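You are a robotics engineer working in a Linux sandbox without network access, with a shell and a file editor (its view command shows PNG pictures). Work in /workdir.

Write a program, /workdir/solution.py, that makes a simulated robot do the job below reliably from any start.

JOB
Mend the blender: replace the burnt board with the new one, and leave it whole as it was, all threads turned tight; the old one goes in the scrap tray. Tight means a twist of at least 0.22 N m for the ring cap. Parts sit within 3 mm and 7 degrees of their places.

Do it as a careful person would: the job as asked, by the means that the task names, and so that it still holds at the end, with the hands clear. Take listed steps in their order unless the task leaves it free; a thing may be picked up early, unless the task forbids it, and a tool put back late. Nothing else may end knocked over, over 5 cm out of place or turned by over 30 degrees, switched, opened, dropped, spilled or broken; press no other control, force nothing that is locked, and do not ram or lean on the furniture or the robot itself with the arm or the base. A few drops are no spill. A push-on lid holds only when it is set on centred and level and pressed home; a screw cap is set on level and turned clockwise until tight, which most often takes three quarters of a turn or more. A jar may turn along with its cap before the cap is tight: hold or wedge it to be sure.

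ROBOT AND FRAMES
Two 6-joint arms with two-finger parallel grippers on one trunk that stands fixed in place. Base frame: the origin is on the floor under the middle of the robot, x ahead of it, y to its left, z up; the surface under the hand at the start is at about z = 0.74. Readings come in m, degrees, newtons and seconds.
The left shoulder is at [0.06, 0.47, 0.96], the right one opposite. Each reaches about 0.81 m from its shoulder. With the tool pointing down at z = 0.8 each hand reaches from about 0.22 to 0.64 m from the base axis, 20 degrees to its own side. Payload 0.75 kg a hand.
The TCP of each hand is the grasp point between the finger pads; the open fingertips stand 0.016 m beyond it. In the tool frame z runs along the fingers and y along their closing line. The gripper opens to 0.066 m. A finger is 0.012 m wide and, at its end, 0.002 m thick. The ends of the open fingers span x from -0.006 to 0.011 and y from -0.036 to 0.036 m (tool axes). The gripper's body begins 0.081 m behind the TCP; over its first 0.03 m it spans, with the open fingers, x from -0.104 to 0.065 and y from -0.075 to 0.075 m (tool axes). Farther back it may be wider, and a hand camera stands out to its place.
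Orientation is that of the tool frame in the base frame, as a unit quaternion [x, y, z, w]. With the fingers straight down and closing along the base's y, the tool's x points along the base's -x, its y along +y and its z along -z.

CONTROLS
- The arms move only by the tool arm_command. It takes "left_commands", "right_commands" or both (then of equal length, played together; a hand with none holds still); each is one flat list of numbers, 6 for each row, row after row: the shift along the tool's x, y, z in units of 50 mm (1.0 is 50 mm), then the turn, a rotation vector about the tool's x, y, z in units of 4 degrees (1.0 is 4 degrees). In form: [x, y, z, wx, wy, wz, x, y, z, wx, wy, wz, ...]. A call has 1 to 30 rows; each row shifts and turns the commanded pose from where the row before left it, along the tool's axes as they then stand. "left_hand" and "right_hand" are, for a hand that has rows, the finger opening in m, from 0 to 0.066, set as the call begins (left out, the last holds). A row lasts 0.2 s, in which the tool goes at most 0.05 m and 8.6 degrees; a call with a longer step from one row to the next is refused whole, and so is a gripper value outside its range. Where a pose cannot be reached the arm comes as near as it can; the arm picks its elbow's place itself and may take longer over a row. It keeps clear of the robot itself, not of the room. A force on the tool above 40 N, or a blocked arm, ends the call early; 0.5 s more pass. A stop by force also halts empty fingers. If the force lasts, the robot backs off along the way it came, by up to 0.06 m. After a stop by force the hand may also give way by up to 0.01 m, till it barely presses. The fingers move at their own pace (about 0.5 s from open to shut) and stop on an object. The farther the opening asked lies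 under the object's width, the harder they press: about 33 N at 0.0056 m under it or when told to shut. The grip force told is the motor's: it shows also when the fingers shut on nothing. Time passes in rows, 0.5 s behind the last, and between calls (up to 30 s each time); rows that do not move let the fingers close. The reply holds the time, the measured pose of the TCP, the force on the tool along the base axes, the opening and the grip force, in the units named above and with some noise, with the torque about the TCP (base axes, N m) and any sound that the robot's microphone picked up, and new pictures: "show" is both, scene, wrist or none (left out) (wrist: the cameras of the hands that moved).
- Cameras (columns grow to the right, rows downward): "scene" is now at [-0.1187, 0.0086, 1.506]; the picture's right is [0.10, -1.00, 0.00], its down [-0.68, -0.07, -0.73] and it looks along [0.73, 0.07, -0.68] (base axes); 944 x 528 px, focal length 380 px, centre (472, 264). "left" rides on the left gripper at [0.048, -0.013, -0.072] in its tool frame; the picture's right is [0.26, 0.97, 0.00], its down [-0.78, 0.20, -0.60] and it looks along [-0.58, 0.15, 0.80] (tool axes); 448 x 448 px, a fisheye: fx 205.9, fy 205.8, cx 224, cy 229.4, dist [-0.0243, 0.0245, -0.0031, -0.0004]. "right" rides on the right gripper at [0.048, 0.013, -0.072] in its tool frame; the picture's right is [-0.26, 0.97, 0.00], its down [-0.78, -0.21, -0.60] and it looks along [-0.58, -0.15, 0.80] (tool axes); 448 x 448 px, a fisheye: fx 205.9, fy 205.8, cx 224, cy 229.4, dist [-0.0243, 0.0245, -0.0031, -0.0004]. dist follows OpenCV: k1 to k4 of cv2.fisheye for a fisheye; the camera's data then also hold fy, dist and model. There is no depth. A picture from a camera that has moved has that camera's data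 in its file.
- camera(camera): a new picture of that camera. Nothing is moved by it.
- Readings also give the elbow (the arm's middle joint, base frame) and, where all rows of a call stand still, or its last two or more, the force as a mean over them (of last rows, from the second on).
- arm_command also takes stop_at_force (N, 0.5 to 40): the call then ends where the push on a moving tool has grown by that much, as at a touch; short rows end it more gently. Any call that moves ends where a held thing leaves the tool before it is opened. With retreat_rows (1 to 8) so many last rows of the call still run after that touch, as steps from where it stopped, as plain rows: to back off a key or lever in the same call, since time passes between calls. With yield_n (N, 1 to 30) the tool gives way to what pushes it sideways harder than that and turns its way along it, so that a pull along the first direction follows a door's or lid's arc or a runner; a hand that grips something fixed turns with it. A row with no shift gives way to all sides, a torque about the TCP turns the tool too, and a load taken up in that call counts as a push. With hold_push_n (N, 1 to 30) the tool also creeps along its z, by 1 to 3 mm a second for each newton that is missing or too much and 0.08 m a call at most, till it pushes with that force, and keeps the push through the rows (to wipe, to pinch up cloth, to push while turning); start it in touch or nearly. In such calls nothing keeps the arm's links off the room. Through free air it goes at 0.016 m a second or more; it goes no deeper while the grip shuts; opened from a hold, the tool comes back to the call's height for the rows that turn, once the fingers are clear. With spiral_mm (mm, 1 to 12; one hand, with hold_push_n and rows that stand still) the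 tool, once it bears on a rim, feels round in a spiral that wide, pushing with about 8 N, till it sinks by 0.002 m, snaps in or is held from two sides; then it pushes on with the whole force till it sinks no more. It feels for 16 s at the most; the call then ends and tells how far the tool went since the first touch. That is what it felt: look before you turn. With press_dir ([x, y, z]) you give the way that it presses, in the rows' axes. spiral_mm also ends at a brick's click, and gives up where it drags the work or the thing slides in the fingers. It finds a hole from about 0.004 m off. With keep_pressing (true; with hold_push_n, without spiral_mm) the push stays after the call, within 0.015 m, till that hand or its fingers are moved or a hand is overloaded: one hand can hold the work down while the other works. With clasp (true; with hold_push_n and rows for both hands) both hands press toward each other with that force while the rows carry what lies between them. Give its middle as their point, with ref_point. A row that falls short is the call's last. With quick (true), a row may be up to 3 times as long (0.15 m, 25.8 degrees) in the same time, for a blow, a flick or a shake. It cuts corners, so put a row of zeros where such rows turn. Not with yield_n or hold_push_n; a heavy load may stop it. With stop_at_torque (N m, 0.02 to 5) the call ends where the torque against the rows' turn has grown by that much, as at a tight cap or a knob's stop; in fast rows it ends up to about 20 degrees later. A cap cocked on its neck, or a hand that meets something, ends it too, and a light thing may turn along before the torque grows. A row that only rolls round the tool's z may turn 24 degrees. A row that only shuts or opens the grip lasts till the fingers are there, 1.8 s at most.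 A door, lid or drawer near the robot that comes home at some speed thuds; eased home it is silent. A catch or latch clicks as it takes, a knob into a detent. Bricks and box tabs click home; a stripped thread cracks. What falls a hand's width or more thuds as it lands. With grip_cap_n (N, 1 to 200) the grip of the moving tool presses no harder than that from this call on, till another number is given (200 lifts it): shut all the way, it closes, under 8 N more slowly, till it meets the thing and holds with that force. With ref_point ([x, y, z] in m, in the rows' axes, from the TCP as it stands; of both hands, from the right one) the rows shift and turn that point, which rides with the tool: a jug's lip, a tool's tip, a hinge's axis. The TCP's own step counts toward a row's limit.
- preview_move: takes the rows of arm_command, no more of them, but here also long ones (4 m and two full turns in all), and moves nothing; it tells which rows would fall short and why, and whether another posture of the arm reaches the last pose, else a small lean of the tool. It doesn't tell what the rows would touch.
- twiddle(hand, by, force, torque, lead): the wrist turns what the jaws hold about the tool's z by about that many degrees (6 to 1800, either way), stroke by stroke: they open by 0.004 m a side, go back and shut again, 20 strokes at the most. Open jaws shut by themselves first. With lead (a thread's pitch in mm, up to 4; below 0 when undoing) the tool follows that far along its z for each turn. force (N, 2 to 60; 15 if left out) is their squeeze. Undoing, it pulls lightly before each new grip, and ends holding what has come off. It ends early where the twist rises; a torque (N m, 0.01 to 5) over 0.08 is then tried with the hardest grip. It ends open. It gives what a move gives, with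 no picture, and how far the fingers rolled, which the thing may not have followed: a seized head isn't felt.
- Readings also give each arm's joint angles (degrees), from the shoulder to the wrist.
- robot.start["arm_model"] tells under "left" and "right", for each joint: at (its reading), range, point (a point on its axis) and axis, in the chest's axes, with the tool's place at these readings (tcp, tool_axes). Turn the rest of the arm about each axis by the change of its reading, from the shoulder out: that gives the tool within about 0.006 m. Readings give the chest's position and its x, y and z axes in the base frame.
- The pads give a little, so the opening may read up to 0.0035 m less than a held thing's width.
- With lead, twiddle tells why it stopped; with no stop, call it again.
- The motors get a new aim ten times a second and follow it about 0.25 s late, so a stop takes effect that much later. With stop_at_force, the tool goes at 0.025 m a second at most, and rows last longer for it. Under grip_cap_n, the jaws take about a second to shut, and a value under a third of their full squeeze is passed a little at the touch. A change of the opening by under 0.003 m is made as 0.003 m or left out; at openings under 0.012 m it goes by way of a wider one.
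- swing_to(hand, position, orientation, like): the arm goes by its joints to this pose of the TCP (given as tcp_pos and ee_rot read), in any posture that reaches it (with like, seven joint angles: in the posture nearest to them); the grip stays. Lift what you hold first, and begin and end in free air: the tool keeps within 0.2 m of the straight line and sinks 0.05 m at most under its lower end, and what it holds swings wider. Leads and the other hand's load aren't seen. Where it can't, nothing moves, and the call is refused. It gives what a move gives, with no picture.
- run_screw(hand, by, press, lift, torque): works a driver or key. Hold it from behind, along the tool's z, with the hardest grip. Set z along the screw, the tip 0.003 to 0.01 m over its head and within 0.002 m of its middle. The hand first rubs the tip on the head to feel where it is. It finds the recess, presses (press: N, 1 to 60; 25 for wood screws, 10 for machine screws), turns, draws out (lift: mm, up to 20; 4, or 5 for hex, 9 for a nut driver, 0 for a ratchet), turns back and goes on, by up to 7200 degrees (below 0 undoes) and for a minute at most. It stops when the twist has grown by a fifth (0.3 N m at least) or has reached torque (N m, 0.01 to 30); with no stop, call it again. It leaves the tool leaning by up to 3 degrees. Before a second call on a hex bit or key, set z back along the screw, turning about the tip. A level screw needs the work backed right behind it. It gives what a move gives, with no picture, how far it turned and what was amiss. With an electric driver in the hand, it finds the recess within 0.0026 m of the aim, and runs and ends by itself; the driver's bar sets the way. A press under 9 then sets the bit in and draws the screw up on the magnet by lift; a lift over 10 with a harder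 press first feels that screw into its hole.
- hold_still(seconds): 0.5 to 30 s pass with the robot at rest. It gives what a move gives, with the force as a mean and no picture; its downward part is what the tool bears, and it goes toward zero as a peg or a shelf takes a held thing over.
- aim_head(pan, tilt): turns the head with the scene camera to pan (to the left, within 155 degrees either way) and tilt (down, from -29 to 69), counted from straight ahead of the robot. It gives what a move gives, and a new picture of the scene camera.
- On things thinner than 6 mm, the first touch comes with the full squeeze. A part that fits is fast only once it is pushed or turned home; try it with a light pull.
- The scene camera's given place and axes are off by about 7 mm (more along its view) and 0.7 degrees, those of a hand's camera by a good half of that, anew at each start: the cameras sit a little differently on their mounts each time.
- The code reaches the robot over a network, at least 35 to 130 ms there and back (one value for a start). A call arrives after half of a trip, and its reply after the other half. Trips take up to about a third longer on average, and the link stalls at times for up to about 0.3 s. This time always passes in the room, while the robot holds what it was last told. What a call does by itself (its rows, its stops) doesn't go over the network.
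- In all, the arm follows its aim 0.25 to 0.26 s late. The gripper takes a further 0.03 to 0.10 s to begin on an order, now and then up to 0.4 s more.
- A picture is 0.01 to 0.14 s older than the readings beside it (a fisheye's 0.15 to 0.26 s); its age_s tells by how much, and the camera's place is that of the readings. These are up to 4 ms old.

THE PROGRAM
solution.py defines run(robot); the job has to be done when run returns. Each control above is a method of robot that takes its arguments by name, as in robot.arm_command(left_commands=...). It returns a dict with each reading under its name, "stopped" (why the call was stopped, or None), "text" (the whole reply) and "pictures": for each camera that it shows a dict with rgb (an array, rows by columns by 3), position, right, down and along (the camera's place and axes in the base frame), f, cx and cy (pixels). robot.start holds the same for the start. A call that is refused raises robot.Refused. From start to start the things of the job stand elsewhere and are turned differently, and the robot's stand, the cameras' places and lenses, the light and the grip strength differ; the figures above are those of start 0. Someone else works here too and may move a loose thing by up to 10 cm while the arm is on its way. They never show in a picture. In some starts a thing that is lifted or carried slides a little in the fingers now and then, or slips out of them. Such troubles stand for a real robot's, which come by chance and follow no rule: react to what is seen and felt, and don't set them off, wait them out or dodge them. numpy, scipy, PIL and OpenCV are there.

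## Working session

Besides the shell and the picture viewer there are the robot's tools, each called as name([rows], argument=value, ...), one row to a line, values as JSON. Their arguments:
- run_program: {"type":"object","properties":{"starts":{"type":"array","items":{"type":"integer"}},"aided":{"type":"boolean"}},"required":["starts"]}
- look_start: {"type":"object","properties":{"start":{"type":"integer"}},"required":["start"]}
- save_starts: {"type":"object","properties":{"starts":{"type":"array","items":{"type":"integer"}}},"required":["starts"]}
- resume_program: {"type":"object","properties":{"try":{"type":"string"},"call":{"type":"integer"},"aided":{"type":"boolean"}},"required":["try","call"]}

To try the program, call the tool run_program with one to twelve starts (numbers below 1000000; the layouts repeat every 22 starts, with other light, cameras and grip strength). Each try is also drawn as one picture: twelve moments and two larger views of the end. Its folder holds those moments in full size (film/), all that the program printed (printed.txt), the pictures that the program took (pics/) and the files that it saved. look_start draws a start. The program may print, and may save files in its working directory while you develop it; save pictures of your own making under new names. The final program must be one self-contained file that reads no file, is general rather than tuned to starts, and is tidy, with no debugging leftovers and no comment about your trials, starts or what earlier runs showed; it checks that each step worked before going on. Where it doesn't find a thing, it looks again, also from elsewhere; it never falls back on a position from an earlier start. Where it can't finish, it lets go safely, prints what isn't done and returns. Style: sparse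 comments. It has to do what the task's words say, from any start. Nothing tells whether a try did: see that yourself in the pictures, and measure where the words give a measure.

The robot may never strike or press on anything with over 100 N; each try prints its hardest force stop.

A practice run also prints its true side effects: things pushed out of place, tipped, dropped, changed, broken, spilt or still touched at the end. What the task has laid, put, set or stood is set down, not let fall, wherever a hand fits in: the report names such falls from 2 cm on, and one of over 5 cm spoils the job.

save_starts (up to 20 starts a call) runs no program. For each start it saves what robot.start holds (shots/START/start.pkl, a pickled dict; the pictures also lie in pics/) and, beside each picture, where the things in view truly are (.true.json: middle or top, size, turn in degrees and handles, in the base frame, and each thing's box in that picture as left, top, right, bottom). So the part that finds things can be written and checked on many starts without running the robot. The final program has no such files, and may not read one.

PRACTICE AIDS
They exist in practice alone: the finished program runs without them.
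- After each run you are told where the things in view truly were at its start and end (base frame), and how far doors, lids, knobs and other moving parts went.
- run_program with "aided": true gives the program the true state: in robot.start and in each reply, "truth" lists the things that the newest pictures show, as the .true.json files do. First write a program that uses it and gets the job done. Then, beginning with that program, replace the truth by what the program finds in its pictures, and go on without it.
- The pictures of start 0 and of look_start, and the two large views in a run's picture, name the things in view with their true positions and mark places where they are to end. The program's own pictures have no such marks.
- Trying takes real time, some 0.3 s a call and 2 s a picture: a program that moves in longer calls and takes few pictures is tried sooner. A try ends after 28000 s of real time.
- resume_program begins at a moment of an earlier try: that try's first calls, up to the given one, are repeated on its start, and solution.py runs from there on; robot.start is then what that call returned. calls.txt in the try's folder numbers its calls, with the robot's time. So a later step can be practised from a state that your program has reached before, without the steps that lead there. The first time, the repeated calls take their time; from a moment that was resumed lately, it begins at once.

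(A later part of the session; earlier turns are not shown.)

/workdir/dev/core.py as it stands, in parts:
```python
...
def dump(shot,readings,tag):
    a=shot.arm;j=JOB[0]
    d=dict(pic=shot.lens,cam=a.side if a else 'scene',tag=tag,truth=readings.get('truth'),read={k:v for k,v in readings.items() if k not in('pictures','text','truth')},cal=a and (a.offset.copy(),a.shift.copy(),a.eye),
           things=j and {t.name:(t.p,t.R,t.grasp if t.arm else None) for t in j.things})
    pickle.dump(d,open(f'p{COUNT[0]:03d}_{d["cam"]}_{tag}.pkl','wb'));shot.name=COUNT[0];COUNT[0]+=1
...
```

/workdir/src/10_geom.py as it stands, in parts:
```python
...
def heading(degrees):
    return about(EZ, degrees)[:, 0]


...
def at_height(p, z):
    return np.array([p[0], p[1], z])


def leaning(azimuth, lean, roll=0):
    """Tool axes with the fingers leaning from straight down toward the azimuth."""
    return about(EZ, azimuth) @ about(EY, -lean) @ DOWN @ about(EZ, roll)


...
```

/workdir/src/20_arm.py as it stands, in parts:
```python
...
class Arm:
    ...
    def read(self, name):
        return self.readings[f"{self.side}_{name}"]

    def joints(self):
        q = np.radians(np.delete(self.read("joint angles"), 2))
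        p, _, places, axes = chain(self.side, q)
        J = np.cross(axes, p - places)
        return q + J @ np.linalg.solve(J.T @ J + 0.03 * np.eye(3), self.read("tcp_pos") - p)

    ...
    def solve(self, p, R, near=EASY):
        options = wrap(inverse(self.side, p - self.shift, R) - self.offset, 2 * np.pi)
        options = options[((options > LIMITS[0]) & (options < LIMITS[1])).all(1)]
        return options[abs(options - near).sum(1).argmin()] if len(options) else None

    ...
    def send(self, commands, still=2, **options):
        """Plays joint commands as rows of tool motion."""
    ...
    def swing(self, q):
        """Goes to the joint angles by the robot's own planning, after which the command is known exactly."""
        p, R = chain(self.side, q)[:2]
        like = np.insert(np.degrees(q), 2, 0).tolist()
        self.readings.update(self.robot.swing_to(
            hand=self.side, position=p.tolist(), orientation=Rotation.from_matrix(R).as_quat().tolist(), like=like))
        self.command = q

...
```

```bash
cd /workdir; cat src/60_job.py; cat dev/core.py; cat dev/lg.sh
```

```text
OVERTURNED = np.diag([1.0, -1.0, -1.0])
PITCH, THREAD, STROKE = 0.00125, 0.004, 120
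AROUND = 0.0015 * np.array([[0, 0, 0], [1, 0, 0], [-1, 0, 0], [0, 1, 0], [0, -1, 0], [2, 0, 0], [-2, 0, 0],
                            [1.2, 1.4, 0], [-1.2, -1.4, 0], [1.2, -1.4, 0], [-1.2, 1.4, 0]])


def lying(spot, yaw, back_up):
    """The pose of a board on the table; on its parts it lies a little aslant."""
    if back_up:
        return at_height(spot, TABLE + 0.008), about(EZ, yaw) @ about(EY, 4)
    return at_height(spot, TABLE), about(EZ, yaw) @ OVERTURNED


def flat_grasp(back_up, yaw, lean, roll):
    """A grasp on a lying board, by its edges or its ends, with the fingertips just clear of the table."""
    axes, by_ends = leaning(yaw, lean, roll), yaw % 180 != 0
    sink = -((FINGER - PAD) @ axes[2]).min()
    if back_up:
        return np.array([0 if by_ends else -0.011, 0, sink - (0.0048 if by_ends else 0.0063)]), axes
    return np.array([0 if by_ends else -0.016, 0, -sink - 0.001]), OVERTURNED @ axes


def span(grasp):
    return 0.052 if abs(grasp[1][0, 1]) > 0.7 else 0.03


class Job(Bench):
    """The steps of the repair. Each can be taken up again after a mishap."""

    def can_take(self, arm, thing, p, R, grasp):
        pose = hand(p, R, grasp)
        return self.fits(arm, [pose, raised(pose, 0.04)], min(span(grasp) + 0.018, OPEN), self.obstacles(thing))

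    def flat_grasps(self, arm, board, p, R):
        for lean, yaw, roll in product((0, 15, 25, 35, 43), (0, 180, 90, 270), (0, 180)):
            grasp = flat_grasp(R[2, 2] > 0, yaw, lean, roll)
            if self.can_take(arm, board, p, R, grasp):
                yield grasp

    def laying(self, arm, board, grasp, near, useful):
        """A place and turn in which a hand can lay a board down so that it is of use there."""
        for spot in self.spots(near, 0.06, board)[:60]:
            yaws = np.arange(0, 360, 20)
            for yaw in yaws[abs(wrap(yaws - self.left.outward(spot) + 90)).argsort()]:
                p, R = lying(spot, yaw, grasp[1][2, 2] < 0)
                if self.can_take(arm, board, p, R, grasp) and useful(p, R):
                    return p, R
        return None

    def in_block(self, yaw):
        """The pose of a board that stands in the block with its bare back toward the yaw, counted from the block's."""
        R = self.block.R @ about(EZ, yaw)
        return self.block.p + R @ [0.0008, 0, 0.015], R @ UPRIGHT

    def in_slot(self):
        return self.body.p + self.body.R @ [-0.006, 0, 0.027], self.body.R @ UPRIGHT

    def standing_plan(self, p, R):
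        """A slanting grasp on the lying new board with which it can be stood in the block, and the way it then faces."""
        for lean, yaw in product((39, 34, 29), (180, 0)):
            grasp = flat_grasp(R[2, 2] > 0, 0, lean, 180)
            if self.can_take(self.left, self.board, p, R, grasp):
                poses = [raised(hand(*self.in_block(yaw), grasp), height) for height in (0, 0.03)]
                if self.fits(self.left, poses, 0.046, self.obstacles(self.board)) and all(
                        abs(self.left.solve(*pose)[4]) > 0.2 for pose in poses):
                    return grasp, yaw
        return None

    def workplace(self, arm):
        """Where a hand had best lay a board down for the next grasp."""
        return self.nest.p + ([-0.1, 0.3, 0] if arm is self.left else [-0.12, -0.1, 0])

    def stage_board(self):
        """Moves the new board to where the left hand can take it aslant."""
        board = self.board
        for arm in (self.left, self.right):
            if next(self.flat_grasps(arm, board, board.p, board.R), None):
                self.find(board, arm)
                for grasp in self.flat_grasps(arm, board, board.p, board.R):
                    place = self.laying(arm, board, grasp, self.workplace(arm), self.standing_plan)
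                    if place:
                        self.take(arm, board, grasp, span(grasp))
                        self.lift(board, 0.03)
                        return self.put(board, *place)
        raise Trouble("neither hand can get at the new board")

    def top_grasp(self, p, R):
        """A grasp from above on the standing board with which it goes into the blender."""
        for roll, lean in product((180, 0), (0, 6, 12, 18, 24, -8, -16)):
            grasp = np.array([-0.019, 0, -0.002]), UPRIGHT.T @ leaning(0, lean, roll)
            poses = [raised(hand(*place, grasp), height) for place in ((p, R), self.in_slot()) for height in (0, 0.022)]
            if all(self.left.reaches(*pose) for pose in poses):
                return grasp
        return None

    def stand_board(self):
        """Stands the new board in the block, contacts down, so that it can be taken from above."""
        board, block, left = self.board, self.block, self.left
        self.find(block, left)
        self.find(board)
        if not self.standing_plan(board.p, board.R):
            self.stage_board()
            self.find(block, left)
            self.find(board, left)
        plan = self.standing_plan(board.p, board.R)
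        if not plan:
            raise Trouble("the new board does not lie well")
        grasp, self.facing = plan
        self.take(left, board, grasp, 0.03)
        self.lift(board, 0.04)
        self.travel(left, raised(hand(*self.in_block(self.facing), board.grasp), 0.04))
        for height in (0.04, 0.02):
            left.settle(*raised(hand(*self.in_block(self.facing), board.grasp), height))
            shot = left.look()
            self.check_hold(board, shot)
            self.glance(shot, block, [0.0015, 0.002, 0.001, 0.3, 0.3, 1])
        self.seat(board, *self.in_block(self.facing), 0.011, 0.004)
        p, R = self.in_block(self.facing)
        toward = unit((SHOULDER["left"] - p) * FLAT)
        drag = next((by for by in (0, 0.015, 0.03) if self.top_grasp(p + toward * (by - 0.005), R)), 0.042)
        if drag:
            left.line(left.pose()[0] + toward * drag + EZ * 0.002, left.pose()[1], 0.003)
            block.p = block.p + toward * drag
        self.let_go(board)
        board.seated = True

    def seat(self, thing, p, R, depth, within, twists=(0,)):
        """Lowers a thing into a seat that it enters by the depth; where it bears on the rim, tries beside that."""
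        arm, level = thing.arm, about(EZ, bearing(np.cross(R[:, 1], EZ)))
        for offset in AROUND @ level.T:
            pose = hand(p + offset, R, thing.grasp)
            arm.settle(*raised(pose, depth + 0.004), 0.0005)
            if arm.line(*raised(pose, depth - 0.0055), 0.002)[2] < 0.003:
                for twist in twists:
                    pose = hand(p + offset, about(EZ, twist) @ R, thing.grasp)
                    if arm.line(*raised(pose, -0.002), 0.002)[2] < 0.002 + within:
                        return
            arm.line(*raised(hand(p + offset, R, thing.grasp), depth + 0.006), 0.003)
            self.check_hold(thing)
        raise Trouble(f"the {thing.name} does not go into its place")

    def hold_body(self):
        """The right hand holds the body down in its nest."""
        right, azimuth = self.right, self.right.outward(self.nest.p)
        for short, height, lean in product(np.arange(0, 0.013, 0.002), (0.84, 0.85, 0.858), (80, 83)):
            R = leaning(azimuth, lean)
            p = at_height(self.nest.p, height) - R @ PAD - heading(azimuth) * short
            q = right.solve(p, R)
            if q is not None and q[1] < LIMITS[1, 1] - 0.005 and abs(q[4]) > 0.12:
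                break
        self.travel(right, (p - heading(azimuth) * 0.06, R))
        right.grip(OPEN)
        right.settle(p - heading(azimuth) * 0.05, R)
        right.look()
        right.settle(p - heading(azimuth) * 0.025, R)
        right.line(p, R, 0.005)
        right.relax()
        if not 0.05 < right.grip(0) < 0.06:
            raise Trouble("the right hand has not got the body")
        right.relax()
        self.holding = True

    def release_body(self):
        right = self.right
        right.grip(OPEN)
        p, R = right.pose()
        right.line(p - unit(R[:, 2] * FLAT) * 0.06, R, 0.008)
        self.holding = False
        self.retire(right)

    def round_grasp(self, p, depth, height, sweep=0):
        """The most upright grasp on a round part with which the left arm can lift it by the height and turn it."""
        azimuth = self.left.outward(p)
        for lean in range(0, 44, 4):
            grasp = -EZ * depth, leaning(0, lean)
            if all(self.left.reaches(*hand(p + EZ * h, about(EZ, azimuth + a), grasp))
                   for h, a in ((0, 0), (height, 0), (THREAD, sweep / 2), (THREAD, -sweep / 2))):
                return grasp
        raise Trouble("the blender is out of the left arm's reach")

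    def radial(self, p):
        return about(EZ, self.left.outward(p))

    def pull_off(self, part, height):
        """Lifts a part off the held body; tells whether it came."""
        start, level = part.arm.pose(), self.right.pose()[0][2]
        for rise in (0.008, 0.016):
            short = -part.arm.line(*raised(start, rise), 0.002)[2]
        if short > 0.004 or self.right.pose()[0][2] > level + 0.004:
            part.arm.line(*start, 0.003)
            return False
        part.arm.line(*raised(start, height), 0.008)
        self.check_hold(part)
        part.seated = False
        return True

    def park(self, part):
        for spot in self.spots(self.block.p + [-0.05, 0.2, 0], 0.075):
            p = at_height(spot, part.rest)
            pose = hand(p, self.radial(p), part.grasp)
            if self.fits(self.left, [pose, raised(pose, 0.06)], OPEN, self.surroundings(self.left), 0.01):
                return self.put(part, p, self.radial(p))
        raise Trouble(f"there is no room for the {part.name}")

    def remove_knob(self):
        knob = self.knob
        if not self.inspect(self.left, knob):
            raise Trouble("the knob is not to be seen on the blender")
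        for part, top in ((self.body, SPIGOT_TOP), (self.shell, SHELL_TOP), (self.ring, RING_TOP)):
            part.p = knob.p + EZ * (top - KNOB_TOP)
        knob.R = self.radial(knob.p)
        self.take(self.left, knob, self.round_grasp(knob.p, 0.0065, 0.04), 0.038)
        if not self.pull_off(knob, 0.035):
            raise Trouble("the knob does not come off")
        self.park(knob)

    def wind(self, grasp, start, end, **options):
        """Turns the hand about the ring cap's axis."""
        azimuth, angles = self.left.outward(self.ring.p), np.linspace(start, end, int(abs(end - start) / 6) + 2)[1:]
        self.left.track(self.left.plan([hand(self.ring.p, about(EZ, azimuth + a), grasp) for a in angles]), **options)

    def regrip(self, grasp, start, end):
        left, ring = self.left, self.ring
        left.relax()
        left.grip(OPEN)
        self.wind(grasp, start, end)
        left.settle(*hand(ring.p, about(EZ, left.outward(ring.p) + end), grasp), tries=3)
        left.relax()
        if left.grip(0) < ring.width - 0.004:
            raise Trouble("the fingers have lost the ring cap")

    def remove_ring(self):
        ring, half = self.ring, STROKE / 2
        ring.R, grasp = self.radial(ring.p), self.round_grasp(ring.p, 0.006, 0.04, STROKE)
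        self.take(self.left, ring, grasp, 0.052)
        top, at = ring.p[2] + THREAD, 0
        for count in range(1, 21):
            self.wind(grasp, at, half)
            ring.p = at_height(ring.p, min(ring.p[2] + PITCH * (half - at) / 360, top))
            at = 0 if count >= 11 and count % 3 == 2 else -half
            self.regrip(grasp, half, at)
            if at == 0:
                ring.attach(self.left)
                if self.pull_off(ring, 0.035):
                    return self.park(ring)
        raise Trouble("the ring cap does not come off")

    def remove_shell(self):
        shell = self.shell
        shell.R = self.shell_turn = self.radial(shell.p)
        self.take(self.left, shell, self.round_grasp(shell.p, 0.015, 0.115), 0.053, 0.04)
        if not self.pull_off(shell, 0.112):
            raise Trouble("the shell does not come off")
        self.park(shell)

    def remove_burnt(self):
        """Draws the burnt board out of its slot and lays it down for the right hand."""
        burnt, body, left = self.burnt, self.body, self.left
        if not self.inspect(left, body):
            raise Trouble("the open body is not to be seen")
        burnt.p, burnt.R = self.in_slot()
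        grasp = np.array([-0.014, 0, -0.003]), UPRIGHT.T @ leaning(0, 55)
        place = self.laying(left, burnt, grasp, self.workplace(self.right),
                            lambda p, R: next(self.flat_grasps(self.right, burnt, p, R), None))
        if not place:
            raise Trouble("there is no room to hand the burnt board over")
        self.travel(left, raised(hand(burnt.p, burnt.R, grasp), 0.035))
        left.grip(0.048)
        left.look()
        self.close_on(left, burnt, grasp, 0.03, 0.035)
        self.lift(burnt, 0.02, 0.003)
        left.line(left.pose()[0] - body.R[:, 0] * 0.04 + EZ * 0.01, left.pose()[1], 0.008)
        self.put(burnt, *place)

    def scrap_burnt(self):
        burnt, tray, right = self.burnt, self.tray, self.right
        self.find(tray, right)
        self.find(burnt, right)
        floor = tray.p[2] - 0.031
        for grasp in self.flat_grasps(right, burnt, burnt.p, burnt.R):
            for yaw in np.arange(0, 360, 15):
                p, R = lying(tray.p, right.outward(tray.p) + yaw, False)
                p = p + EZ * (floor - TABLE)
                if self.can_take(right, burnt, p, R, grasp):
                    self.take(right, burnt, grasp, span(grasp))
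                    self.lift(burnt, 0.03)
                    self.put(burnt, p, R, floor)
                    return self.retire(right)
        raise Trouble("the right hand cannot bring the burnt board to the tray")

    def fit_board(self):
        board, body, left = self.board, self.body, self.left
        if not self.inspect(left, body):
            raise Trouble("the open body is not to be seen")
        self.find(self.block, left)
        self.facing += 180 * (self.in_block(self.facing)[1][:, 2] @ board.R[:, 2] < 0)
        board.p, board.R = self.in_block(self.facing)
        grasp = self.top_grasp(board.p, board.R)
        self.travel(left, raised(hand(board.p, board.R, grasp), 0.035))
        left.grip(0.048)
        left.look()
        self.close_on(left, board, grasp, 0.03, 0.035)
        self.lift(board, 0.035, 0.004)
        board.seated = False
        self.check_hold(board)
        p, R = raised(hand(*self.in_slot(), board.grasp), 0.02)
        self.travel(left, (p - body.R[:, 0] * 0.045, R))
        left.settle(p - body.R[:, 0] * 0.006, R, step=0.008)
        shot = left.look()
        self.check_hold(board, shot)
        self.glance(shot, body, [0.002, 0.002, 0.0007, 0.3, 0.3, 1])
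        self.seat(board, *self.in_slot(), 0.011, 0.002)
        self.let_go(board, 0.03)
        left.look()
        board.seated = True

    def fetch(self, part, grasp, width):
        self.find(part, self.left)
        if part is not self.shell:
            part.R = self.radial(part.p)
        self.take(self.left, part, grasp, width, 0.04)
        self.lift(part, 0.04)

    def bring(self, part, p, R, height):
        self.travel(self.left, raised(hand(p, R, part.grasp), height))
        self.left.settle(*raised(hand(p, R, part.grasp), height - 0.008))
        self.check_hold(part)

    def fit_shell(self):
        shell, left = self.shell, self.left
        p, R = self.body.p + EZ * (SHELL_TOP - SPIGOT_TOP), self.shell_turn
        self.fetch(shell, self.round_grasp(p, 0.015, 0.115), 0.053)
        self.bring(shell, p, R, 0.113)
        left.settle(*raised(hand(p, R, shell.grasp), 0.068), step=0.008)
        left.line(*raised(hand(p, R, shell.grasp), 0.025), 0.005)
        self.check_hold(shell)
        self.seat(shell, p, R, 0.006, 0.0013, (0, 8, -8, 16, -16))
        self.let_go(shell, 0.04)
        shell.seated = True
        self.glance(left.look(), shell, [0.002, 0.002, 0.001, 0.5, 0.5, 0])

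    def fit_ring(self):
        ring, left, half = self.ring, self.left, STROKE / 2
        p = self.shell.p + EZ * (RING_TOP + THREAD - SHELL_TOP)
        grasp = self.round_grasp(p, 0.006, 0.04, STROKE)
        self.fetch(ring, grasp, 0.052)
        self.bring(ring, p, self.radial(p), 0.038)
        self.seat(ring, p, self.radial(p), 0.018, 0.002)
        ring.p, ring.seated, at = p, True, 0
        for _ in range(16):
            for start in np.arange(at, -half, -30):
                self.wind(grasp, start, start - 30)
                if abs(left.read("wrist_torque")[2]) > 0.33:
                    ring.attach(left)
                    self.let_go(ring)
                    return self.glance(left.look(), ring, [0.002, 0.002, 0.001, 0.5, 0.5, 0])
            ring.p = at_height(p, max(ring.p[2] - PITCH * (at + half) / 360, p[2] - THREAD))
            self.regrip(grasp, -half, half)
            at = half
        raise Trouble("the ring cap does not get tight")

    def fit_knob(self):
        knob, left = self.knob, self.left
        p = self.ring.p + EZ * (KNOB_TOP - RING_TOP)
        self.fetch(knob, self.round_grasp(p, 0.0065, 0.04), 0.038)
        self.bring(knob, p, self.radial(p), 0.033)
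        left.heard = ""
        self.seat(knob, p, self.radial(p), 0.009, 0.004)
        pose = hand(p, self.radial(p), knob.grasp)
        for depth in np.arange(0.004, 0.0125, 0.002):
            if "snap" not in left.heard:
                left.line(*raised(pose, -depth), 0.002)
        self.let_go(knob)
        self.glance(left.look(), knob, [0.002, 0.002, 0.001, 0.5, 0.5, 0])

    def rest(self):
        for arm in self.arms:
            self.retire(arm)

    def steps(self):
        return [self.survey, self.stand_board, self.hold_body, self.remove_knob, self.remove_ring, self.remove_shell,
                self.release_body, self.remove_burnt, self.scrap_burnt, self.fit_board, self.fit_shell, self.fit_ring,
                self.fit_knob, self.rest]
import os,glob,pickle,sys,time,traceback,functools
for f in sorted(glob.glob('/workdir/src/*.py')): exec(compile(open(f).read(),f,'exec'))
np.set_printoptions(precision=4, suppress=True, linewidth=200)
COUNT=[0];TAG=[''];LOG=[None];DEPTH=[0];JOB=[None]
def log(*a):
    if LOG[0]: print('  '*DEPTH[0]+' '.join(str(x) for x in a),file=LOG[0],flush=True)
def mm(v): return '('+' '.join('%.1f'%(x*1e3) for x in np.ravel(v))+')'
def ang(R): return '[yaw %.1f z %s]'%(bearing(R[:,0]) if abs(R[2,0])<.7 else bearing(R[:,2]),np.degrees(np.arcsin(R[2].clip(-1,1))).round(1))
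TRUE={'knob':'top knob','shell':'handle shell','body':'blender body','blender':'blender body'}
def truth(r,name):
    for t in r.get('truth') or []:
        if t['name']==TRUE.get(name,name) and 'centre' in t: return t
def tr(thing):
    t=truth(JOB[0].left.readings,thing.name)
    return '' if not t else 'TRUE %s yaw %s tilt %s z %s'%(t['centre'],t['yaw'],t['tilt'],t['foot_top_z'])
def say(thing): return thing.name+(' ?' if thing.p is None else ' '+mm(thing.p)+ang(thing.R))+' '+tr(thing)
def dump(shot,readings,tag):
    a=shot.arm;j=JOB[0]
    d=dict(pic=shot.lens,cam=a.side if a else 'scene',tag=tag,truth=readings.get('truth'),read={k:v for k,v in readings.items() if k not in('pictures','text','truth')},cal=a and (a.offset.copy(),a.shift.copy(),a.eye),
           things=j and {t.name:(t.p,t.R,t.grasp if t.arm else None) for t in j.things})
    pickle.dump(d,open(f'p{COUNT[0]:03d}_{d["cam"]}_{tag}.pkl','wb'));shot.name=COUNT[0];COUNT[0]+=1
_look=Arm.look
def look(self):
    s=_look(self);f=sys._getframe(1)
    while f.f_code.co_name in('wrapper','look'): f=f.f_back
    t=f.f_locals.get('thing') or f.f_locals.get('part');dump(s,self.readings,f.f_code.co_name.strip('<>').replace('_','')+('-'+t.name.split()[0] if t else ''));log('pic',s.name);return s
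Arm.look=look
def traced(cls,name,before=None,after=None):
    g=getattr(cls,name)
    def wrapper(self,*a,**k):
        if before: log(name,before(self,*a,**k))
        DEPTH[0]+=bool(before)
        try: r=g(self,*a,**k)
        finally: DEPTH[0]-=bool(before)
        if after: log(name,'->',after(self,r,*a,**k))
        return r
    wrapper.__name__=name;setattr(cls,name,wrapper)
def instrument():
    F=lambda s:'F %s Tz %.2f'%(s.read('wrist_force'),s.read('wrist_torque')[2])
    traced(Arm,'line',after=lambda s,r,p,*a,**k:s.side[0]+' '+mm(p)+' err '+mm(r)+' '+F(s))
    traced(Arm,'grip',after=lambda s,r,*a,**k:'%s %s %.4f %sN'%(s.side[0],a,r,s.read('grip_force')))
    traced(Arm,'travel',after=lambda s,r,p,*a,**k:s.side[0]+' '+mm(p)+' err '+mm(s.pose()[0]-p)+' q '+str(np.degrees(s.joints()).round()))
    traced(Arm,'swing',after=lambda s,r,*a:s.side)
    traced(Job,'wind',after=lambda s,r,g,a,b,**k:'%d %d off %s '%(a,b,mm(s.left.pose()[0]+s.left.pose()[1]@PAD-s.ring.p-g[0]))+F(s.left)+' lag6 %.1f w %.4f'%(np.degrees(s.left.joints()-s.left.command)[5],s.left.read('grip_width')))
    for n in 'inspect glance take close_on'.split():
        if hasattr(Job,n): traced(Job,n,lambda s,a,t,*x,**k:say(t),lambda s,r,a,t,*x,**k:'%s %s'%(r,say(t)))
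    for n in 'find check_hold put seat pull_off let_go'.split():
        if hasattr(Job,n): traced(Job,n,lambda s,t,*x,**k:t.name+(' grasp '+mm(t.grasp[0]) if t.arm else ''),lambda s,r,t,*x,**k:'%s %s'%(r,say(t))+(' grasp '+mm(t.grasp[0]) if t.arm else ''))
    for n in('refine','search','calibrate'):
        def w(*a,_g=globals()[n],_n=n,**k):
            r=_g(*a,**k)
            if _n=='refine': log('refine %.2f'%r[0],'moved',mm(r[1]-a[2]),np.degrees(rotvec(a[3].T@r[2])).round(1))
            elif _n=='search': log('search',[('%.2f'%x[0],mm(x[1]),round(bearing(x[2][:,0]))) for x in r])
            else: log('calibrate',np.degrees(a[0].offset).round(1),mm(a[0].shift),mm(a[0].eye[0]),len(r))
            return r
        globals()[n]=w
class Proxy:
    def __init__(s,robot,n=0): s.robot,s.n,s.start,s.Refused=robot,n,robot.start,robot.Refused
    def __getattr__(s,k):
        def f(**kw):
            r=getattr(s.robot,k)(**kw);s.n+=1
            for l in r['text'].splitlines():
                if l.startswith('heard'): log('!!',l)
            if r.get('stopped'): log('!! stopped',r['stopped'])
            return r
        return f
def checkpoint(job,robot,name):
    keep=job.overview;job.overview={}
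    for a in job.arms: a.robot=None
    r=job.left.readings;pics=r.pop('pictures',None)
    pickle.dump((robot.n,job),open(f'ck_{name}.pkl','wb'));log('== CHECKPOINT',name,'call',robot.n,'t',r['t'],'real %.0f'%(time.time()-T0),'cpu %.0f'%time.process_time())
    job.overview=keep;r['pictures']=pics
    for a in job.arms: a.robot=robot
T0=time.time()
def develop(robot,resume=None,until=None,extra=None):
    LOG[0]=open('log.txt','w');instrument();robot=Proxy(robot);first=None
    if resume:
        robot.n,job=pickle.load(open('/workdir/runs/%s/ck_%s.pkl'%resume,'rb'));first=resume[1];job.left.readings.update(robot.start)
        for a in job.arms: a.robot=robot
        fresh=Job.__new__(Job);fresh.__dict__.update(job.__dict__);job.shapes() if hasattr(job,'shapes') else 0
    else: job=Job(robot)
    JOB[0]=job;steps=job.steps();names=[s.__name__ for s in steps]
    try:
        for step in steps[names.index(first) if first else 0:]:
            checkpoint(job,robot,step.__name__)
            if step.__name__==until: break
            job.persist(step) if hasattr(job,'persist') else step()
        if extra: extra(job,robot)
        print('DONE',job.left.readings['t'],robot.n,COUNT[0])
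    except Exception as e:
        log(traceback.format_exc());print('FAILED in',step.__name__,repr(e)[:200]);job.left.look()
def loadshots(pats,arms=None,cal=False):
    """shots from saved pictures; arms are shared per side"""
    arms={} if arms is None else arms;out=[]
    for pat in [pats] if isinstance(pats,str) else pats:
        for f in sorted(glob.glob(pat)):
            d=pickle.load(open(f,'rb'));h=d['cam'];a=None
            if h!='scene':
                r=dict(d['read'],pictures={h:d['pic']})
                if h not in arms: arms[h]=Arm(None,r,h)
                a=arms[h];a.readings=r
                if cal: a.offset,a.shift,a.eye=d['cal']
            s=Shot(d['pic'],a);s.truth=d['truth'];s.name=f;s.things=d.get('things');out.append(s)
    return out
def rect(shot,p,R,w,h,step=.0001):
    G=np.stack(np.meshgrid(np.arange(-w/2,w/2,step),np.arange(h/2,-h/2,-step),[0]),-1)[:,:,0]
    im=cv2.remap(shot.lens['rgb'][...,::-1].copy(),np.float32(shot.project(G@R.T+p)),None,cv2.INTER_CUBIC)
    for k in np.arange(-int(w/.01),int(w/.01)+1)*.005:
        X=int((k+w/2)/step);cv2.line(im,(X,0),(X,8),(0,255,255));cv2.putText(im,'%d'%round(k*1e3),(X-8,20),0,.35,(0,255,255))
    for k in np.arange(-int(h/.01),int(h/.01)+1)*.005:
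        Y=int((h/2-k)/step);cv2.line(im,(0,Y),(8,Y),(0,255,255));cv2.putText(im,'%d'%round(k*1e3),(10,Y+4),0,.35,(0,255,255))
    return im
def over(shot,outline,p,R,size=120,px=400,text=''):
    uv=shot.project(placed(outline,p,R)[:,:3]);c=np.median(uv,0);size=max(size,int(np.ptp(uv,axis=0).max()*1.25));size=min(size,440);sc=px/size
    M=np.array([[sc,0,px/2-sc*c[0]],[0,sc,px/2-sc*c[1]]]);im=cv2.warpAffine(shot.lens['rgb'][...,::-1].copy(),M,(px,px),flags=cv2.INTER_CUBIC)
    for u,ok in zip(uv@M[:,:2].T+M[:,2],shot.shows(uv)): cv2.circle(im,tuple(np.int32(np.clip(u,-999,999)*16)),20,(255,0,255) if ok else (255,255,0),-1,cv2.LINE_AA,4)
    cv2.putText(im,text,(3,14),0,.45,(0,255,255));return im
#!/bin/bash
# lg.sh run from [to]: log between checkpoints
awk -v a="CHECKPOINT $2" -v b="CHECKPOINT ${3:-zzz}" 'index($0,a){p=1} index($0,b){if(p){print;exit}} p' /workdir/runs/$1/log.txt | grep -v "^  File\|^    [~^ ]*[~^]$\|try: r=g" | cut -c1-${W:-190}
```

```bash
cd /workdir; dev/lg.sh 032_start6 remove_knob
```

```text
== CHECKPOINT remove_knob call 198 t 480.1 real 169 cpu 13
inspect knob (419.1 119.2 967.0)[yaw -0.2 z [ 0.  0. 90.]] TRUE [0.42, 0.12, 0.96] yaw -90.0 tilt 0 z [0.954, 0.967]
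  travel -> l (422.7 140.5 1033.8) err (1.1 0.5 3.1) q [37. 19. 70. 11. 81. 78.]
  grip -> l (0.066,) 0.0660 0.1N
  pic 40
  travel -> l (416.0 115.3 1037.0) err (1.4 0.3 2.2) q [ 45.  31.  49.  -1. 100. -83.]
  pic 41
  search [('0.57', '(418.1 119.2 967.0)', 0)]
  refine 0.95 moved (-0.2 -0.6 -1.7) [-0.  0. -0.]
inspect -> True knob (417.9 118.6 965.3)[yaw -0.2 z [-0. -0. 90.]] TRUE [0.42, 0.12, 0.96] yaw -90.0 tilt 0 z [0.954, 0.967]
take knob (417.9 118.6 965.3)[yaw -44.5 z [ 0.  0. 90.]] TRUE [0.42, 0.12, 0.96] yaw -90.0 tilt 0 z [0.954, 0.967]
  travel -> l (420.5 116.1 1005.3) err (1.0 -2.0 1.4) q [45. 31. 55. -1. 93.  1.]
  grip -> l (0.055999999999999994,) 0.0558 0.1N
  line -> l (420.5 116.1 1005.3) err (0.2 -1.1 1.0) F [7.3, -7.4, 2.7] Tz 0.04
  pic 42
  glance knob (417.9 118.6 965.3)[yaw -44.5 z [ 0.  0. 90.]] TRUE [0.42, 0.12, 0.96] yaw -90.0 tilt 0 z [0.954, 0.967]
    refine 0.91 moved (0.2 -0.1 -0.1) [ 0. -0. -0.]
  glance -> None knob (418.2 118.5 965.2)[yaw -44.5 z [ 0.  0. 90.]] TRUE [0.42, 0.12, 0.96] yaw -90.0 tilt 0 z [0.954, 0.967]
  close_on knob (418.2 118.5 965.2)[yaw -44.5 z [ 0.  0. 90.]] TRUE [0.42, 0.12, 0.96] yaw -90.0 tilt 0 z [0.954, 0.967]
    line -> l (420.7 116.0 997.2) err (0.2 0.0 -4.0) F [9.6, -9.9, 3.0] Tz 0.00
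    line -> l (420.7 116.0 997.2) err (0.3 -0.9 0.1) F [-2.4, 2.4, -5.1] Tz 0.03
    line -> l (420.7 116.0 978.2) err (0.8 0.7 -0.9) F [10.5, -9.3, 2.6] Tz -0.01
    line -> l (420.7 116.0 973.2) err (0.5 0.6 -0.7) F [9.3, -8.9, 1.7] Tz 0.02
    line -> l (420.7 116.0 970.2) err (-0.6 -1.6 0.9) F [4.5, -4.9, 0.3] Tz 0.02
    line -> l (420.7 116.0 970.2) err (0.6 0.5 1.2) F [3.9, -5.2, 0.8] Tz 0.01
    line -> l (420.7 116.0 970.2) err (-0.5 2.2 -6.4) F [-7.9, 7.1, -1.9] Tz -0.02
    grip -> l (0,) 0.0510 29.0N
Traceback (most recent call last):
core.Trouble: the fingers have not got the knob

pic 43
```

```bash
cd /workdir; dev/lg.sh 032_start4 stand_board | tail -110
```

```text
  check_hold new board grasp (-8.5 -0.2 0.2)
    pic 32
    refine 0.98 moved (0.1 0.0 0.0) [0.1 0.6 0. ]
  check_hold -> None new board (681.5 347.6 790.2)[yaw 166.8 z [-89.9  -0.1  -0. ]] TRUE [0.681, 0.344, 0.79] yaw 70.0 tilt 1 z [0.764, 0.816] grasp (-8.5 -0.1 0.3)
  line -> l (675.2 349.6 802.7) err (-0.9 -0.4 0.8) F [-7.1, 0.8, 5.3] Tz 0.00
  line -> l (675.2 349.6 802.7) err (1.2 0.8 1.2) F [-8.2, 1.0, 4.7] Tz -0.04
  line -> l (675.2 349.6 802.7) err (0.6 -1.1 0.7) F [1.0, -0.6, 2.7] Tz 0.01
  line -> l (675.2 349.6 802.7) err (-3.3 0.6 -3.7) F [9.4, -2.0, -8.0] Tz -0.04
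  line -> l (675.2 349.6 802.7) err (0.5 0.3 -0.1) F [-1.7, 1.7, -6.8] Tz -0.05
  line -> l (675.2 349.6 793.2) err (1.1 -3.7 5.3) F [-7.5, 0.1, 8.3] Tz 0.06
  line -> l (675.2 349.6 804.7) err (2.5 -1.4 0.1) F [7.5, -1.4, -8.9] Tz -0.02
  check_hold new board grasp (-8.5 -0.1 0.3)
    pic 33
    refine 0.98 moved (0.0 0.0 0.0) [0.1 0.6 0.1]
  check_hold -> None new board (687.7 345.8 789.8)[yaw 167.1 z [-89.8  -0.2   0. ]] TRUE [0.687, 0.342, 0.79] yaw 70.0 tilt 1 z [0.764, 0.816] grasp (-8.4 -0.1 0.3)
  line -> l (673.3 348.4 802.6) err (1.4 0.2 0.7) F [5.7, -1.3, -2.0] Tz 0.00
  line -> l (673.3 348.4 802.6) err (1.3 -0.7 1.5) F [2.4, -0.9, -0.5] Tz 0.03
  line -> l (673.3 348.4 802.6) err (1.5 -0.0 2.4) F [4.2, -0.9, -1.5] Tz -0.03
  line -> l (673.3 348.4 802.6) err (-0.6 0.4 -2.1) F [2.6, 0.4, 3.0] Tz 0.08
  line -> l (673.3 348.4 802.6) err (-1.9 -0.9 -3.2) F [6.5, -0.2, -6.9] Tz -0.04
  line -> l (673.3 348.4 793.1) err (2.2 -2.2 5.1) F [-11.1, 1.8, 9.3] Tz -0.04
  line -> l (673.3 348.4 804.6) err (0.5 0.1 -1.9) F [7.2, -1.6, -8.9] Tz -0.02
  check_hold new board grasp (-8.4 -0.1 0.3)
    pic 34
    refine 0.98 moved (-0.2 0.2 0.1) [0.  2.4 0.1]
  check_hold -> None new board (683.1 346.5 787.5)[yaw 167.2 z [-87.7   0.2   2.3]] TRUE [0.683, 0.343, 0.787] yaw 71.0 tilt 4 z [0.761, 0.814] grasp (-8.3 0.1 0.0)
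  line -> l (673.9 351.2 802.1) err (0.1 -0.6 1.7) F [2.8, -0.9, 3.7] Tz 0.05
  line -> l (673.9 351.2 802.1) err (0.8 2.2 -1.0) F [-6.6, 1.3, 6.1] Tz -0.01
  line -> l (673.9 351.2 802.1) err (-0.1 0.4 -1.9) F [6.9, -0.6, -8.6] Tz -0.07
  line -> l (673.9 351.2 802.1) err (-0.3 0.3 -1.5) F [4.7, -0.4, -7.7] Tz -0.03
  line -> l (673.9 351.2 802.1) err (-0.2 -0.8 -0.3) F [7.8, -1.6, -7.8] Tz 0.01
  line -> l (673.9 351.2 792.6) err (0.9 -1.7 5.5) F [-8.4, 1.1, 8.4] Tz 0.04
  line -> l (673.9 351.2 804.1) err (0.9 -1.5 1.3) F [7.0, -1.7, -8.3] Tz 0.06
  check_hold new board grasp (-8.3 0.1 0.0)
    pic 35
    refine 0.97 moved (-0.2 -0.0 0.0) [0.1 0.9 0.1]
  check_hold -> None new board (684.6 347.4 790.9)[yaw 166.6 z [-89.5   0.2   0.4]] TRUE [0.684, 0.344, 0.791] yaw 71.0 tilt 1 z [0.765, 0.817] grasp (-8.3 0.0 -0.2)
  line -> l (670.7 350.4 801.9) err (0.4 -0.5 1.1) F [2.8, 0.2, 2.8] Tz -0.06
  line -> l (670.7 350.4 801.9) err (-0.1 -0.3 0.6) F [-0.8, 0.4, 2.5] Tz -0.02
  line -> l (670.7 350.4 801.9) err (-0.1 -1.4 -0.8) F [-8.3, 0.6, 4.1] Tz 0.02
  line -> l (670.7 350.4 801.9) err (0.8 1.2 0.6) F [8.1, -1.4, -8.7] Tz -0.06
  line -> l (670.7 350.4 801.9) err (-0.2 1.1 -0.5) F [1.7, -1.0, 2.9] Tz -0.03
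  line -> l (670.7 350.4 792.4) err (2.3 -0.9 5.3) F [-4.6, 1.7, 8.5] Tz 0.05
  line -> l (670.7 350.4 803.9) err (-0.0 0.1 1.9) F [8.8, -1.1, -8.9] Tz -0.03
  check_hold new board grasp (-8.3 0.0 -0.2)
    pic 36
    refine 0.97 moved (0.1 -0.0 -0.0) [0.1 0.4 0.1]
  check_hold -> None new board (680.4 347.5 790.9)[yaw 166.6 z [-89.6  -0.2   0.4]] TRUE [0.68, 0.344, 0.791] yaw 71.0 tilt 0 z [0.765, 0.817] grasp (-8.3 0.0 -0.0)
  line -> l (676.4 349.1 801.8) err (-0.0 -0.5 -1.9) F [-8.0, 3.2, 5.6] Tz 0.04
  line -> l (676.4 349.1 801.8) err (0.8 -0.3 0.3) F [6.5, -0.2, -6.8] Tz -0.05
  line -> l (676.4 349.1 801.8) err (0.1 -0.3 1.2) F [9.3, -2.5, -7.8] Tz 0.07
  line -> l (676.4 349.1 801.8) err (-0.2 -1.1 0.1) F [-6.8, 0.2, 4.4] Tz 0.04
  line -> l (676.4 349.1 801.8) err (0.2 0.1 -0.1) F [-3.5, 0.8, 3.5] Tz -0.01
  line -> l (676.4 349.1 792.3) err (1.4 1.0 5.5) F [-6.8, 0.7, 8.2] Tz 0.03
  line -> l (676.4 349.1 803.8) err (-0.4 -0.1 1.0) F [7.3, -1.3, -9.0] Tz -0.04
  check_hold new board grasp (-8.3 0.0 -0.0)
    pic 37
    refine 0.97 moved (-0.1 0.0 -0.0) [ 0.1 -0.1  0.1]
  check_hold -> None new board (685.9 346.5 790.2)[yaw 167.2 z [-89.1   0.7  -0.6]] TRUE [0.686, 0.343, 0.79] yaw 71.0 tilt 1 z [0.764, 0.817] grasp (-8.3 0.0 -0.1)
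  line -> l (671.3 348.1 801.8) err (-0.8 -1.3 1.5) F [9.7, -1.2, -7.4] Tz -0.04
  line -> l (671.3 348.1 801.8) err (-0.8 0.2 -1.1) F [-6.1, 0.7, 5.2] Tz 0.03
  line -> l (671.3 348.1 801.8) err (-0.6 -0.2 -1.5) F [-6.8, 2.3, 2.6] Tz -0.06
  line -> l (671.3 348.1 801.8) err (1.0 0.9 1.9) F [1.6, 0.5, -6.1] Tz -0.03
  line -> l (671.3 348.1 801.8) err (0.1 -0.4 2.9) F [3.1, -0.8, 3.4] Tz 0.04
  line -> l (671.3 348.1 792.3) err (1.0 -0.1 5.5) F [-8.6, 0.7, 7.6] Tz -0.03
  line -> l (671.3 348.1 803.8) err (-0.2 1.0 -0.9) F [7.1, -1.4, -9.6] Tz 0.05
  check_hold new board grasp (-8.3 0.0 -0.1)
    pic 38
    refine 0.95 moved (-0.1 0.0 0.0) [ 0.1 -0.4  0. ]
  check_hold -> None new board (680.6 346.7 788.8)[yaw 166.7 z [-88.9  -0.1  -1.1]] TRUE [0.681, 0.343, 0.789] yaw 71.0 tilt 1 z [0.763, 0.815] grasp (-8.3 0.0 -0.2)
  line -> l (676.0 351.3 801.9) err (-2.5 0.8 -2.2) F [-7.8, 1.1, 4.9] Tz -0.09
  line -> l (676.0 351.3 801.9) err (-1.3 0.2 -1.2) F [-1.9, 0.4, -5.7] Tz 0.05
  line -> l (676.0 351.3 801.9) err (1.0 1.9 1.1) F [-1.9, 0.8, -4.3] Tz -0.03
  line -> l (676.0 351.3 801.9) err (-1.0 -0.6 -1.4) F [6.7, -0.9, -8.1] Tz 0.03
  line -> l (676.0 351.3 801.9) err (0.8 -1.6 0.4) F [-6.7, 0.4, 5.2] Tz 0.09
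  line -> l (676.0 351.3 792.4) err (2.0 0.9 5.6) F [-6.0, 0.0, 6.8] Tz 0.10
  line -> l (676.0 351.3 803.9) err (-0.2 -0.2 -1.8) F [6.5, -0.7, -8.4] Tz 0.04
  check_hold new board grasp (-8.3 0.0 -0.2)
    pic 39
    refine 1.00 moved (0.0 -0.0 -0.0) [0.1 0.1 0.1]
  check_hold -> None new board (685.3 348.2 787.5)[yaw 166.5 z [-89.6   0.3   0.3]] TRUE [0.685, 0.345, 0.787] yaw 71.0 tilt 1 z [0.761, 0.813] grasp (-8.3 0.0 -0.2)
  line -> l (672.4 352.1 801.9) err (0.9 0.7 0.6) F [8.9, -1.2, -7.3] Tz -0.05
  line -> l (672.4 352.1 801.9) err (-0.3 -0.8 1.8) F [8.3, -1.8, -6.9] Tz 0.05
  line -> l (672.4 352.1 801.9) err (0.0 2.0 0.6) F [-5.6, -0.2, 2.9] Tz 0.05
  line -> l (672.4 352.1 801.9) err (-0.1 1.3 -0.7) F [-6.6, 2.0, 3.7] Tz -0.06
  line -> l (672.4 352.1 801.9) err (-0.2 -0.5 -0.4) F [-6.0, 1.3, 5.1] Tz -0.03
  line -> l (672.4 352.1 792.4) err (2.1 -1.5 5.4) F [-7.3, 0.3, 9.0] Tz 0.00
  line -> l (672.4 352.1 803.9) err (0.9 0.5 -0.1) F [8.0, -1.7, -8.0] Tz -0.03
  check_hold new board grasp (-8.3 0.0 -0.2)
    pic 40
    refine 0.97 moved (0.2 -0.0 -0.0) [0.1 0.2 0.1]
  check_hold -> None new board (683.0 350.9 789.0)[yaw 167.1 z [-89.8   0.1  -0.2]] TRUE [0.683, 0.347, 0.789] yaw 71.0 tilt 0 z [0.763, 0.815] grasp (-8.3 0.0 -0.0)
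  line -> l (674.8 347.3 801.8) err (0.1 1.5 -1.4) F [-8.9, 1.6, 4.8] Tz 0.01
  line -> l (674.8 347.3 801.8) err (-2.2 -2.2 -0.6) F [7.8, -1.6, -7.5] Tz 0.06
  line -> l (674.8 347.3 801.8) err (-0.1 -2.5 1.4) F [-6.2, 0.9, 5.8] Tz 0.02
  line -> l (674.8 347.3 801.8) err (-0.2 -0.8 -1.8) F [-6.8, 0.1, 5.4] Tz 0.03
  line -> l (674.8 347.3 801.8) err (-0.1 0.1 -1.9) F [6.9, -1.3, -8.8] Tz -0.07
  line -> l (674.8 347.3 792.3) err (2.2 1.1 5.7) F [-7.0, 1.6, 7.2] Tz 0.08
  line -> l (674.8 347.3 803.8) err (1.2 -0.8 -0.8) F [6.2, -1.5, -7.7] Tz 0.06
  check_hold new board grasp (-8.3 0.0 -0.0)
    pic 41
    refine 0.95 moved (0.1 -0.0 -0.0) [0.1 0.2 0.1]
  check_hold -> None new board (686.6 343.7 789.6)[yaw 166.5 z [-89.8  -0.2  -0.1]] TRUE [0.686, 0.34, 0.789] yaw 71.0 tilt 0 z [0.763, 0.815] grasp (-8.3 0.0 0.0)
Traceback (most recent call last):
core.Trouble: the new board does not go into its place

pic 42
```

```bash
cd /workdir; dev/lg.sh 032_start0 scrap_burnt | tail -30; cat > dev/ident.py <<'EOF'
from core import *
def ident(robot):
    rd=dict(robot.start);a=Arm(robot,rd,'left');out=[]
    def rec(tag): out.append((tag,rd['t'],a.command.copy(),a.joints(),np.r_[a.read('wrist_force'),a.read('wrist_torque')],np.array(a.read('joint angles')),np.array(a.read('tcp_pos'))))
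    S=SHOULDER['left']
    for name,(r,z,lean) in dict(A=(.5,1.02,0),B=(.62,.83,45),C=(.33,.82,0)).items():
        q=a.solve(at_height(S+heading(8)*r,1.05),leaning(8,lean+10*(name=='B')));a.swing(q-LAG.mean(0))
        q=a.solve(at_height(S+heading(8)*r,z),leaning(8,lean));a.swing(q-LAG.mean(0));rec(name+'0')
        c=a.command.copy();amp=np.radians([.6,1.8,.9,.8,.9,.8])
        for s in np.r_[np.arange(1,11),np.arange(9,-11,-1),np.arange(-9,11)]/10:
            a.send([c+amp*s],still=1);rec(name+'stair')
        for k in range(4):
            rd.update(robot.hold_still(seconds=1+2*k));rec(name+'hold')
        rng=np.random.default_rng(1)
        for k in range(24):
            a.send([c+amp*1.3*rng.uniform(-1,1,6)],still=1);rec(name+'rand')
            a.send([],still=2);rec(name+'rand2')
    pickle.dump(out,open('ident.pkl','wb'))
EOF
cat > solution.py <<'EOF'
import sys; sys.path.insert(0,'/workdir/dev')
from ident import *
def run(robot): ident(robot)
EOF
python -c "import solution"
```

```text
find scrap tray
  travel -> l (330.5 542.5 1080.0) err (0.8 4.2 0.9) q [-15. -16. 103.  -2.  92.   3.]
  inspect scrap tray (446.0 -256.0 775.0)[yaw -90.0 z [ 0.  0. 90.]] 
    travel -> r (443.7 -277.4 841.8) err (6.0 -1.4 12.8) q [ 21.  20. 106.  17.  47.  64.]
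    grip -> r (0.066,) 0.0661 0.1N
    pic 63
    travel -> r (444.0 -251.4 845.0) err (2.4 -1.1 7.9) q [ 29.  26.  94.  -0.  61. -86.]
    pic 64
    search [('0.38', '(463.0 -236.0 775.0)', 0)]
    refine 0.55 moved (-1.5 1.9 6.3) [ 0.2 -0.3  0.1]
  inspect -> True scrap tray (461.5 -234.1 781.3)[yaw 0.1 z [ 0.3  0.2 89.7]] TRUE [0.46, -0.23, 0.757] yaw -90.0 tilt 0 z [0.74, 0.775]
find -> None scrap tray (461.5 -234.1 781.3)[yaw 0.1 z [ 0.3  0.2 89.7]] TRUE [0.46, -0.23, 0.757] yaw -90.0 tilt 0 z [0.74, 0.775]
find burnt board
  travel -> l (330.5 542.5 1080.0) err (-2.1 3.8 1.6) q [-15. -16. 104.  -1.  92.   2.]
  inspect burnt board (313.2 -22.7 740.0)[yaw -80.0 z [  0.   0. -90.]] TRUE [0.313, -0.019, 0.745] yaw 10.0 tilt 90 z [0.74, 0.75]
    travel -> r (322.4 -42.2 806.8) err (5.1 2.3 12.3) q [53. 35. 88. 16. 49. 66.]
    grip -> r (0.066,) 0.0661 0.1N
    pic 65
    travel -> r (309.1 -19.8 810.0) err (3.7 4.3 13.2) q [ 61.  42.  72.   0.  67. -86.]
    pic 66
    search [('0.54', '(313.2 -11.7 740.0)', -78)]
    refine 0.72 moved (0.7 0.1 1.7) [-0.  -0.1 -2.6]
  inspect -> True burnt board (313.9 -11.6 741.7)[yaw -80.6 z [ 0.1 -0.  89.9]] TRUE [0.313, -0.019, 0.745] yaw 10.0 tilt 90 z [0.74, 0.75]
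find -> None burnt board (313.9 -11.6 741.7)[yaw -80.6 z [ 0.1 -0.  89.9]] TRUE [0.313, -0.019, 0.745] yaw 10.0 tilt 90 z [0.74, 0.75]
Traceback (most recent call last):
core.Trouble: the right hand cannot bring the burnt board to the tray

pic 67
```

run_program(starts=[6,4], aided=true)

```text
start 6: the program ran to its end; ended at 359 s after 312 calls; force stops 0; side effects: none; picture: runs/033_start6/film.png
truly, at the start (base frame, m): new board middle [0.481, 0.225, 0.744], turned 4.0 degrees; handle shell middle [0.42, 0.12, 0.903], turned -90.0 degrees; ring cap middle [0.42, 0.12, 0.947], turned -90.0 degrees; top knob middle [0.42, 0.12, 0.96], turned -90.0 degrees; scrap tray top [0.46, -0.18, 0.744], turned -90.0 degrees; blender body middle [0.42, 0.12, 0.854], turned -90.0 degrees; scrap tray middle [0.46, -0.18, 0.757], turned -90.0 degrees; board block middle [0.48, 0.32, 0.748], turned -90.0 degrees
truly, at the end (base frame, m): new board middle [0.481, 0.225, 0.744], turned 4.0 degrees; handle shell middle [0.42, 0.12, 0.903], turned -90.0 degrees; ring cap middle [0.42, 0.12, 0.947], turned -90.0 degrees; top knob middle [0.42, 0.12, 0.96], turned -90.0 degrees; scrap tray top [0.46, -0.18, 0.744], turned -90.0 degrees; board block middle [0.48, 0.32, 0.748], turned -90.0 degrees; blender body middle [0.42, 0.12, 0.854], turned -90.0 degrees; scrap tray middle [0.46, -0.18, 0.757], turned -90.0 degrees

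start 4: the program ran to its end; ended at 355 s after 312 calls; force stops 0; side effects: none; picture: runs/033_start4/film.png
truly, at the start (base frame, m): new board middle [0.637, 0.351, 0.75], turned -114.0 degrees; handle shell middle [0.52, 0.17, 0.903], turned -90.0 degrees; ring cap middle [0.52, 0.17, 0.947], turned -90.0 degrees; top knob middle [0.52, 0.17, 0.96], turned -90.0 degrees; scrap tray top [0.56, -0.13, 0.744], turned -90.0 degrees; blender body middle [0.52, 0.17, 0.854], turned -90.0 degrees
truly, at the end (base frame, m): new board middle [0.637, 0.351, 0.75], turned -114.0 degrees; handle shell middle [0.52, 0.17, 0.903], turned -90.0 degrees; ring cap middle [0.52, 0.17, 0.947], turned -90.0 degrees; top knob middle [0.52, 0.17, 0.96], turned -90.0 degrees; scrap tray top [0.56, -0.13, 0.744], turned -90.0 degrees; board block middle [0.681, 0.345, 0.748], turned -103.0 degrees; blender body middle [0.52, 0.17, 0.854], turned -90.0 degrees
```

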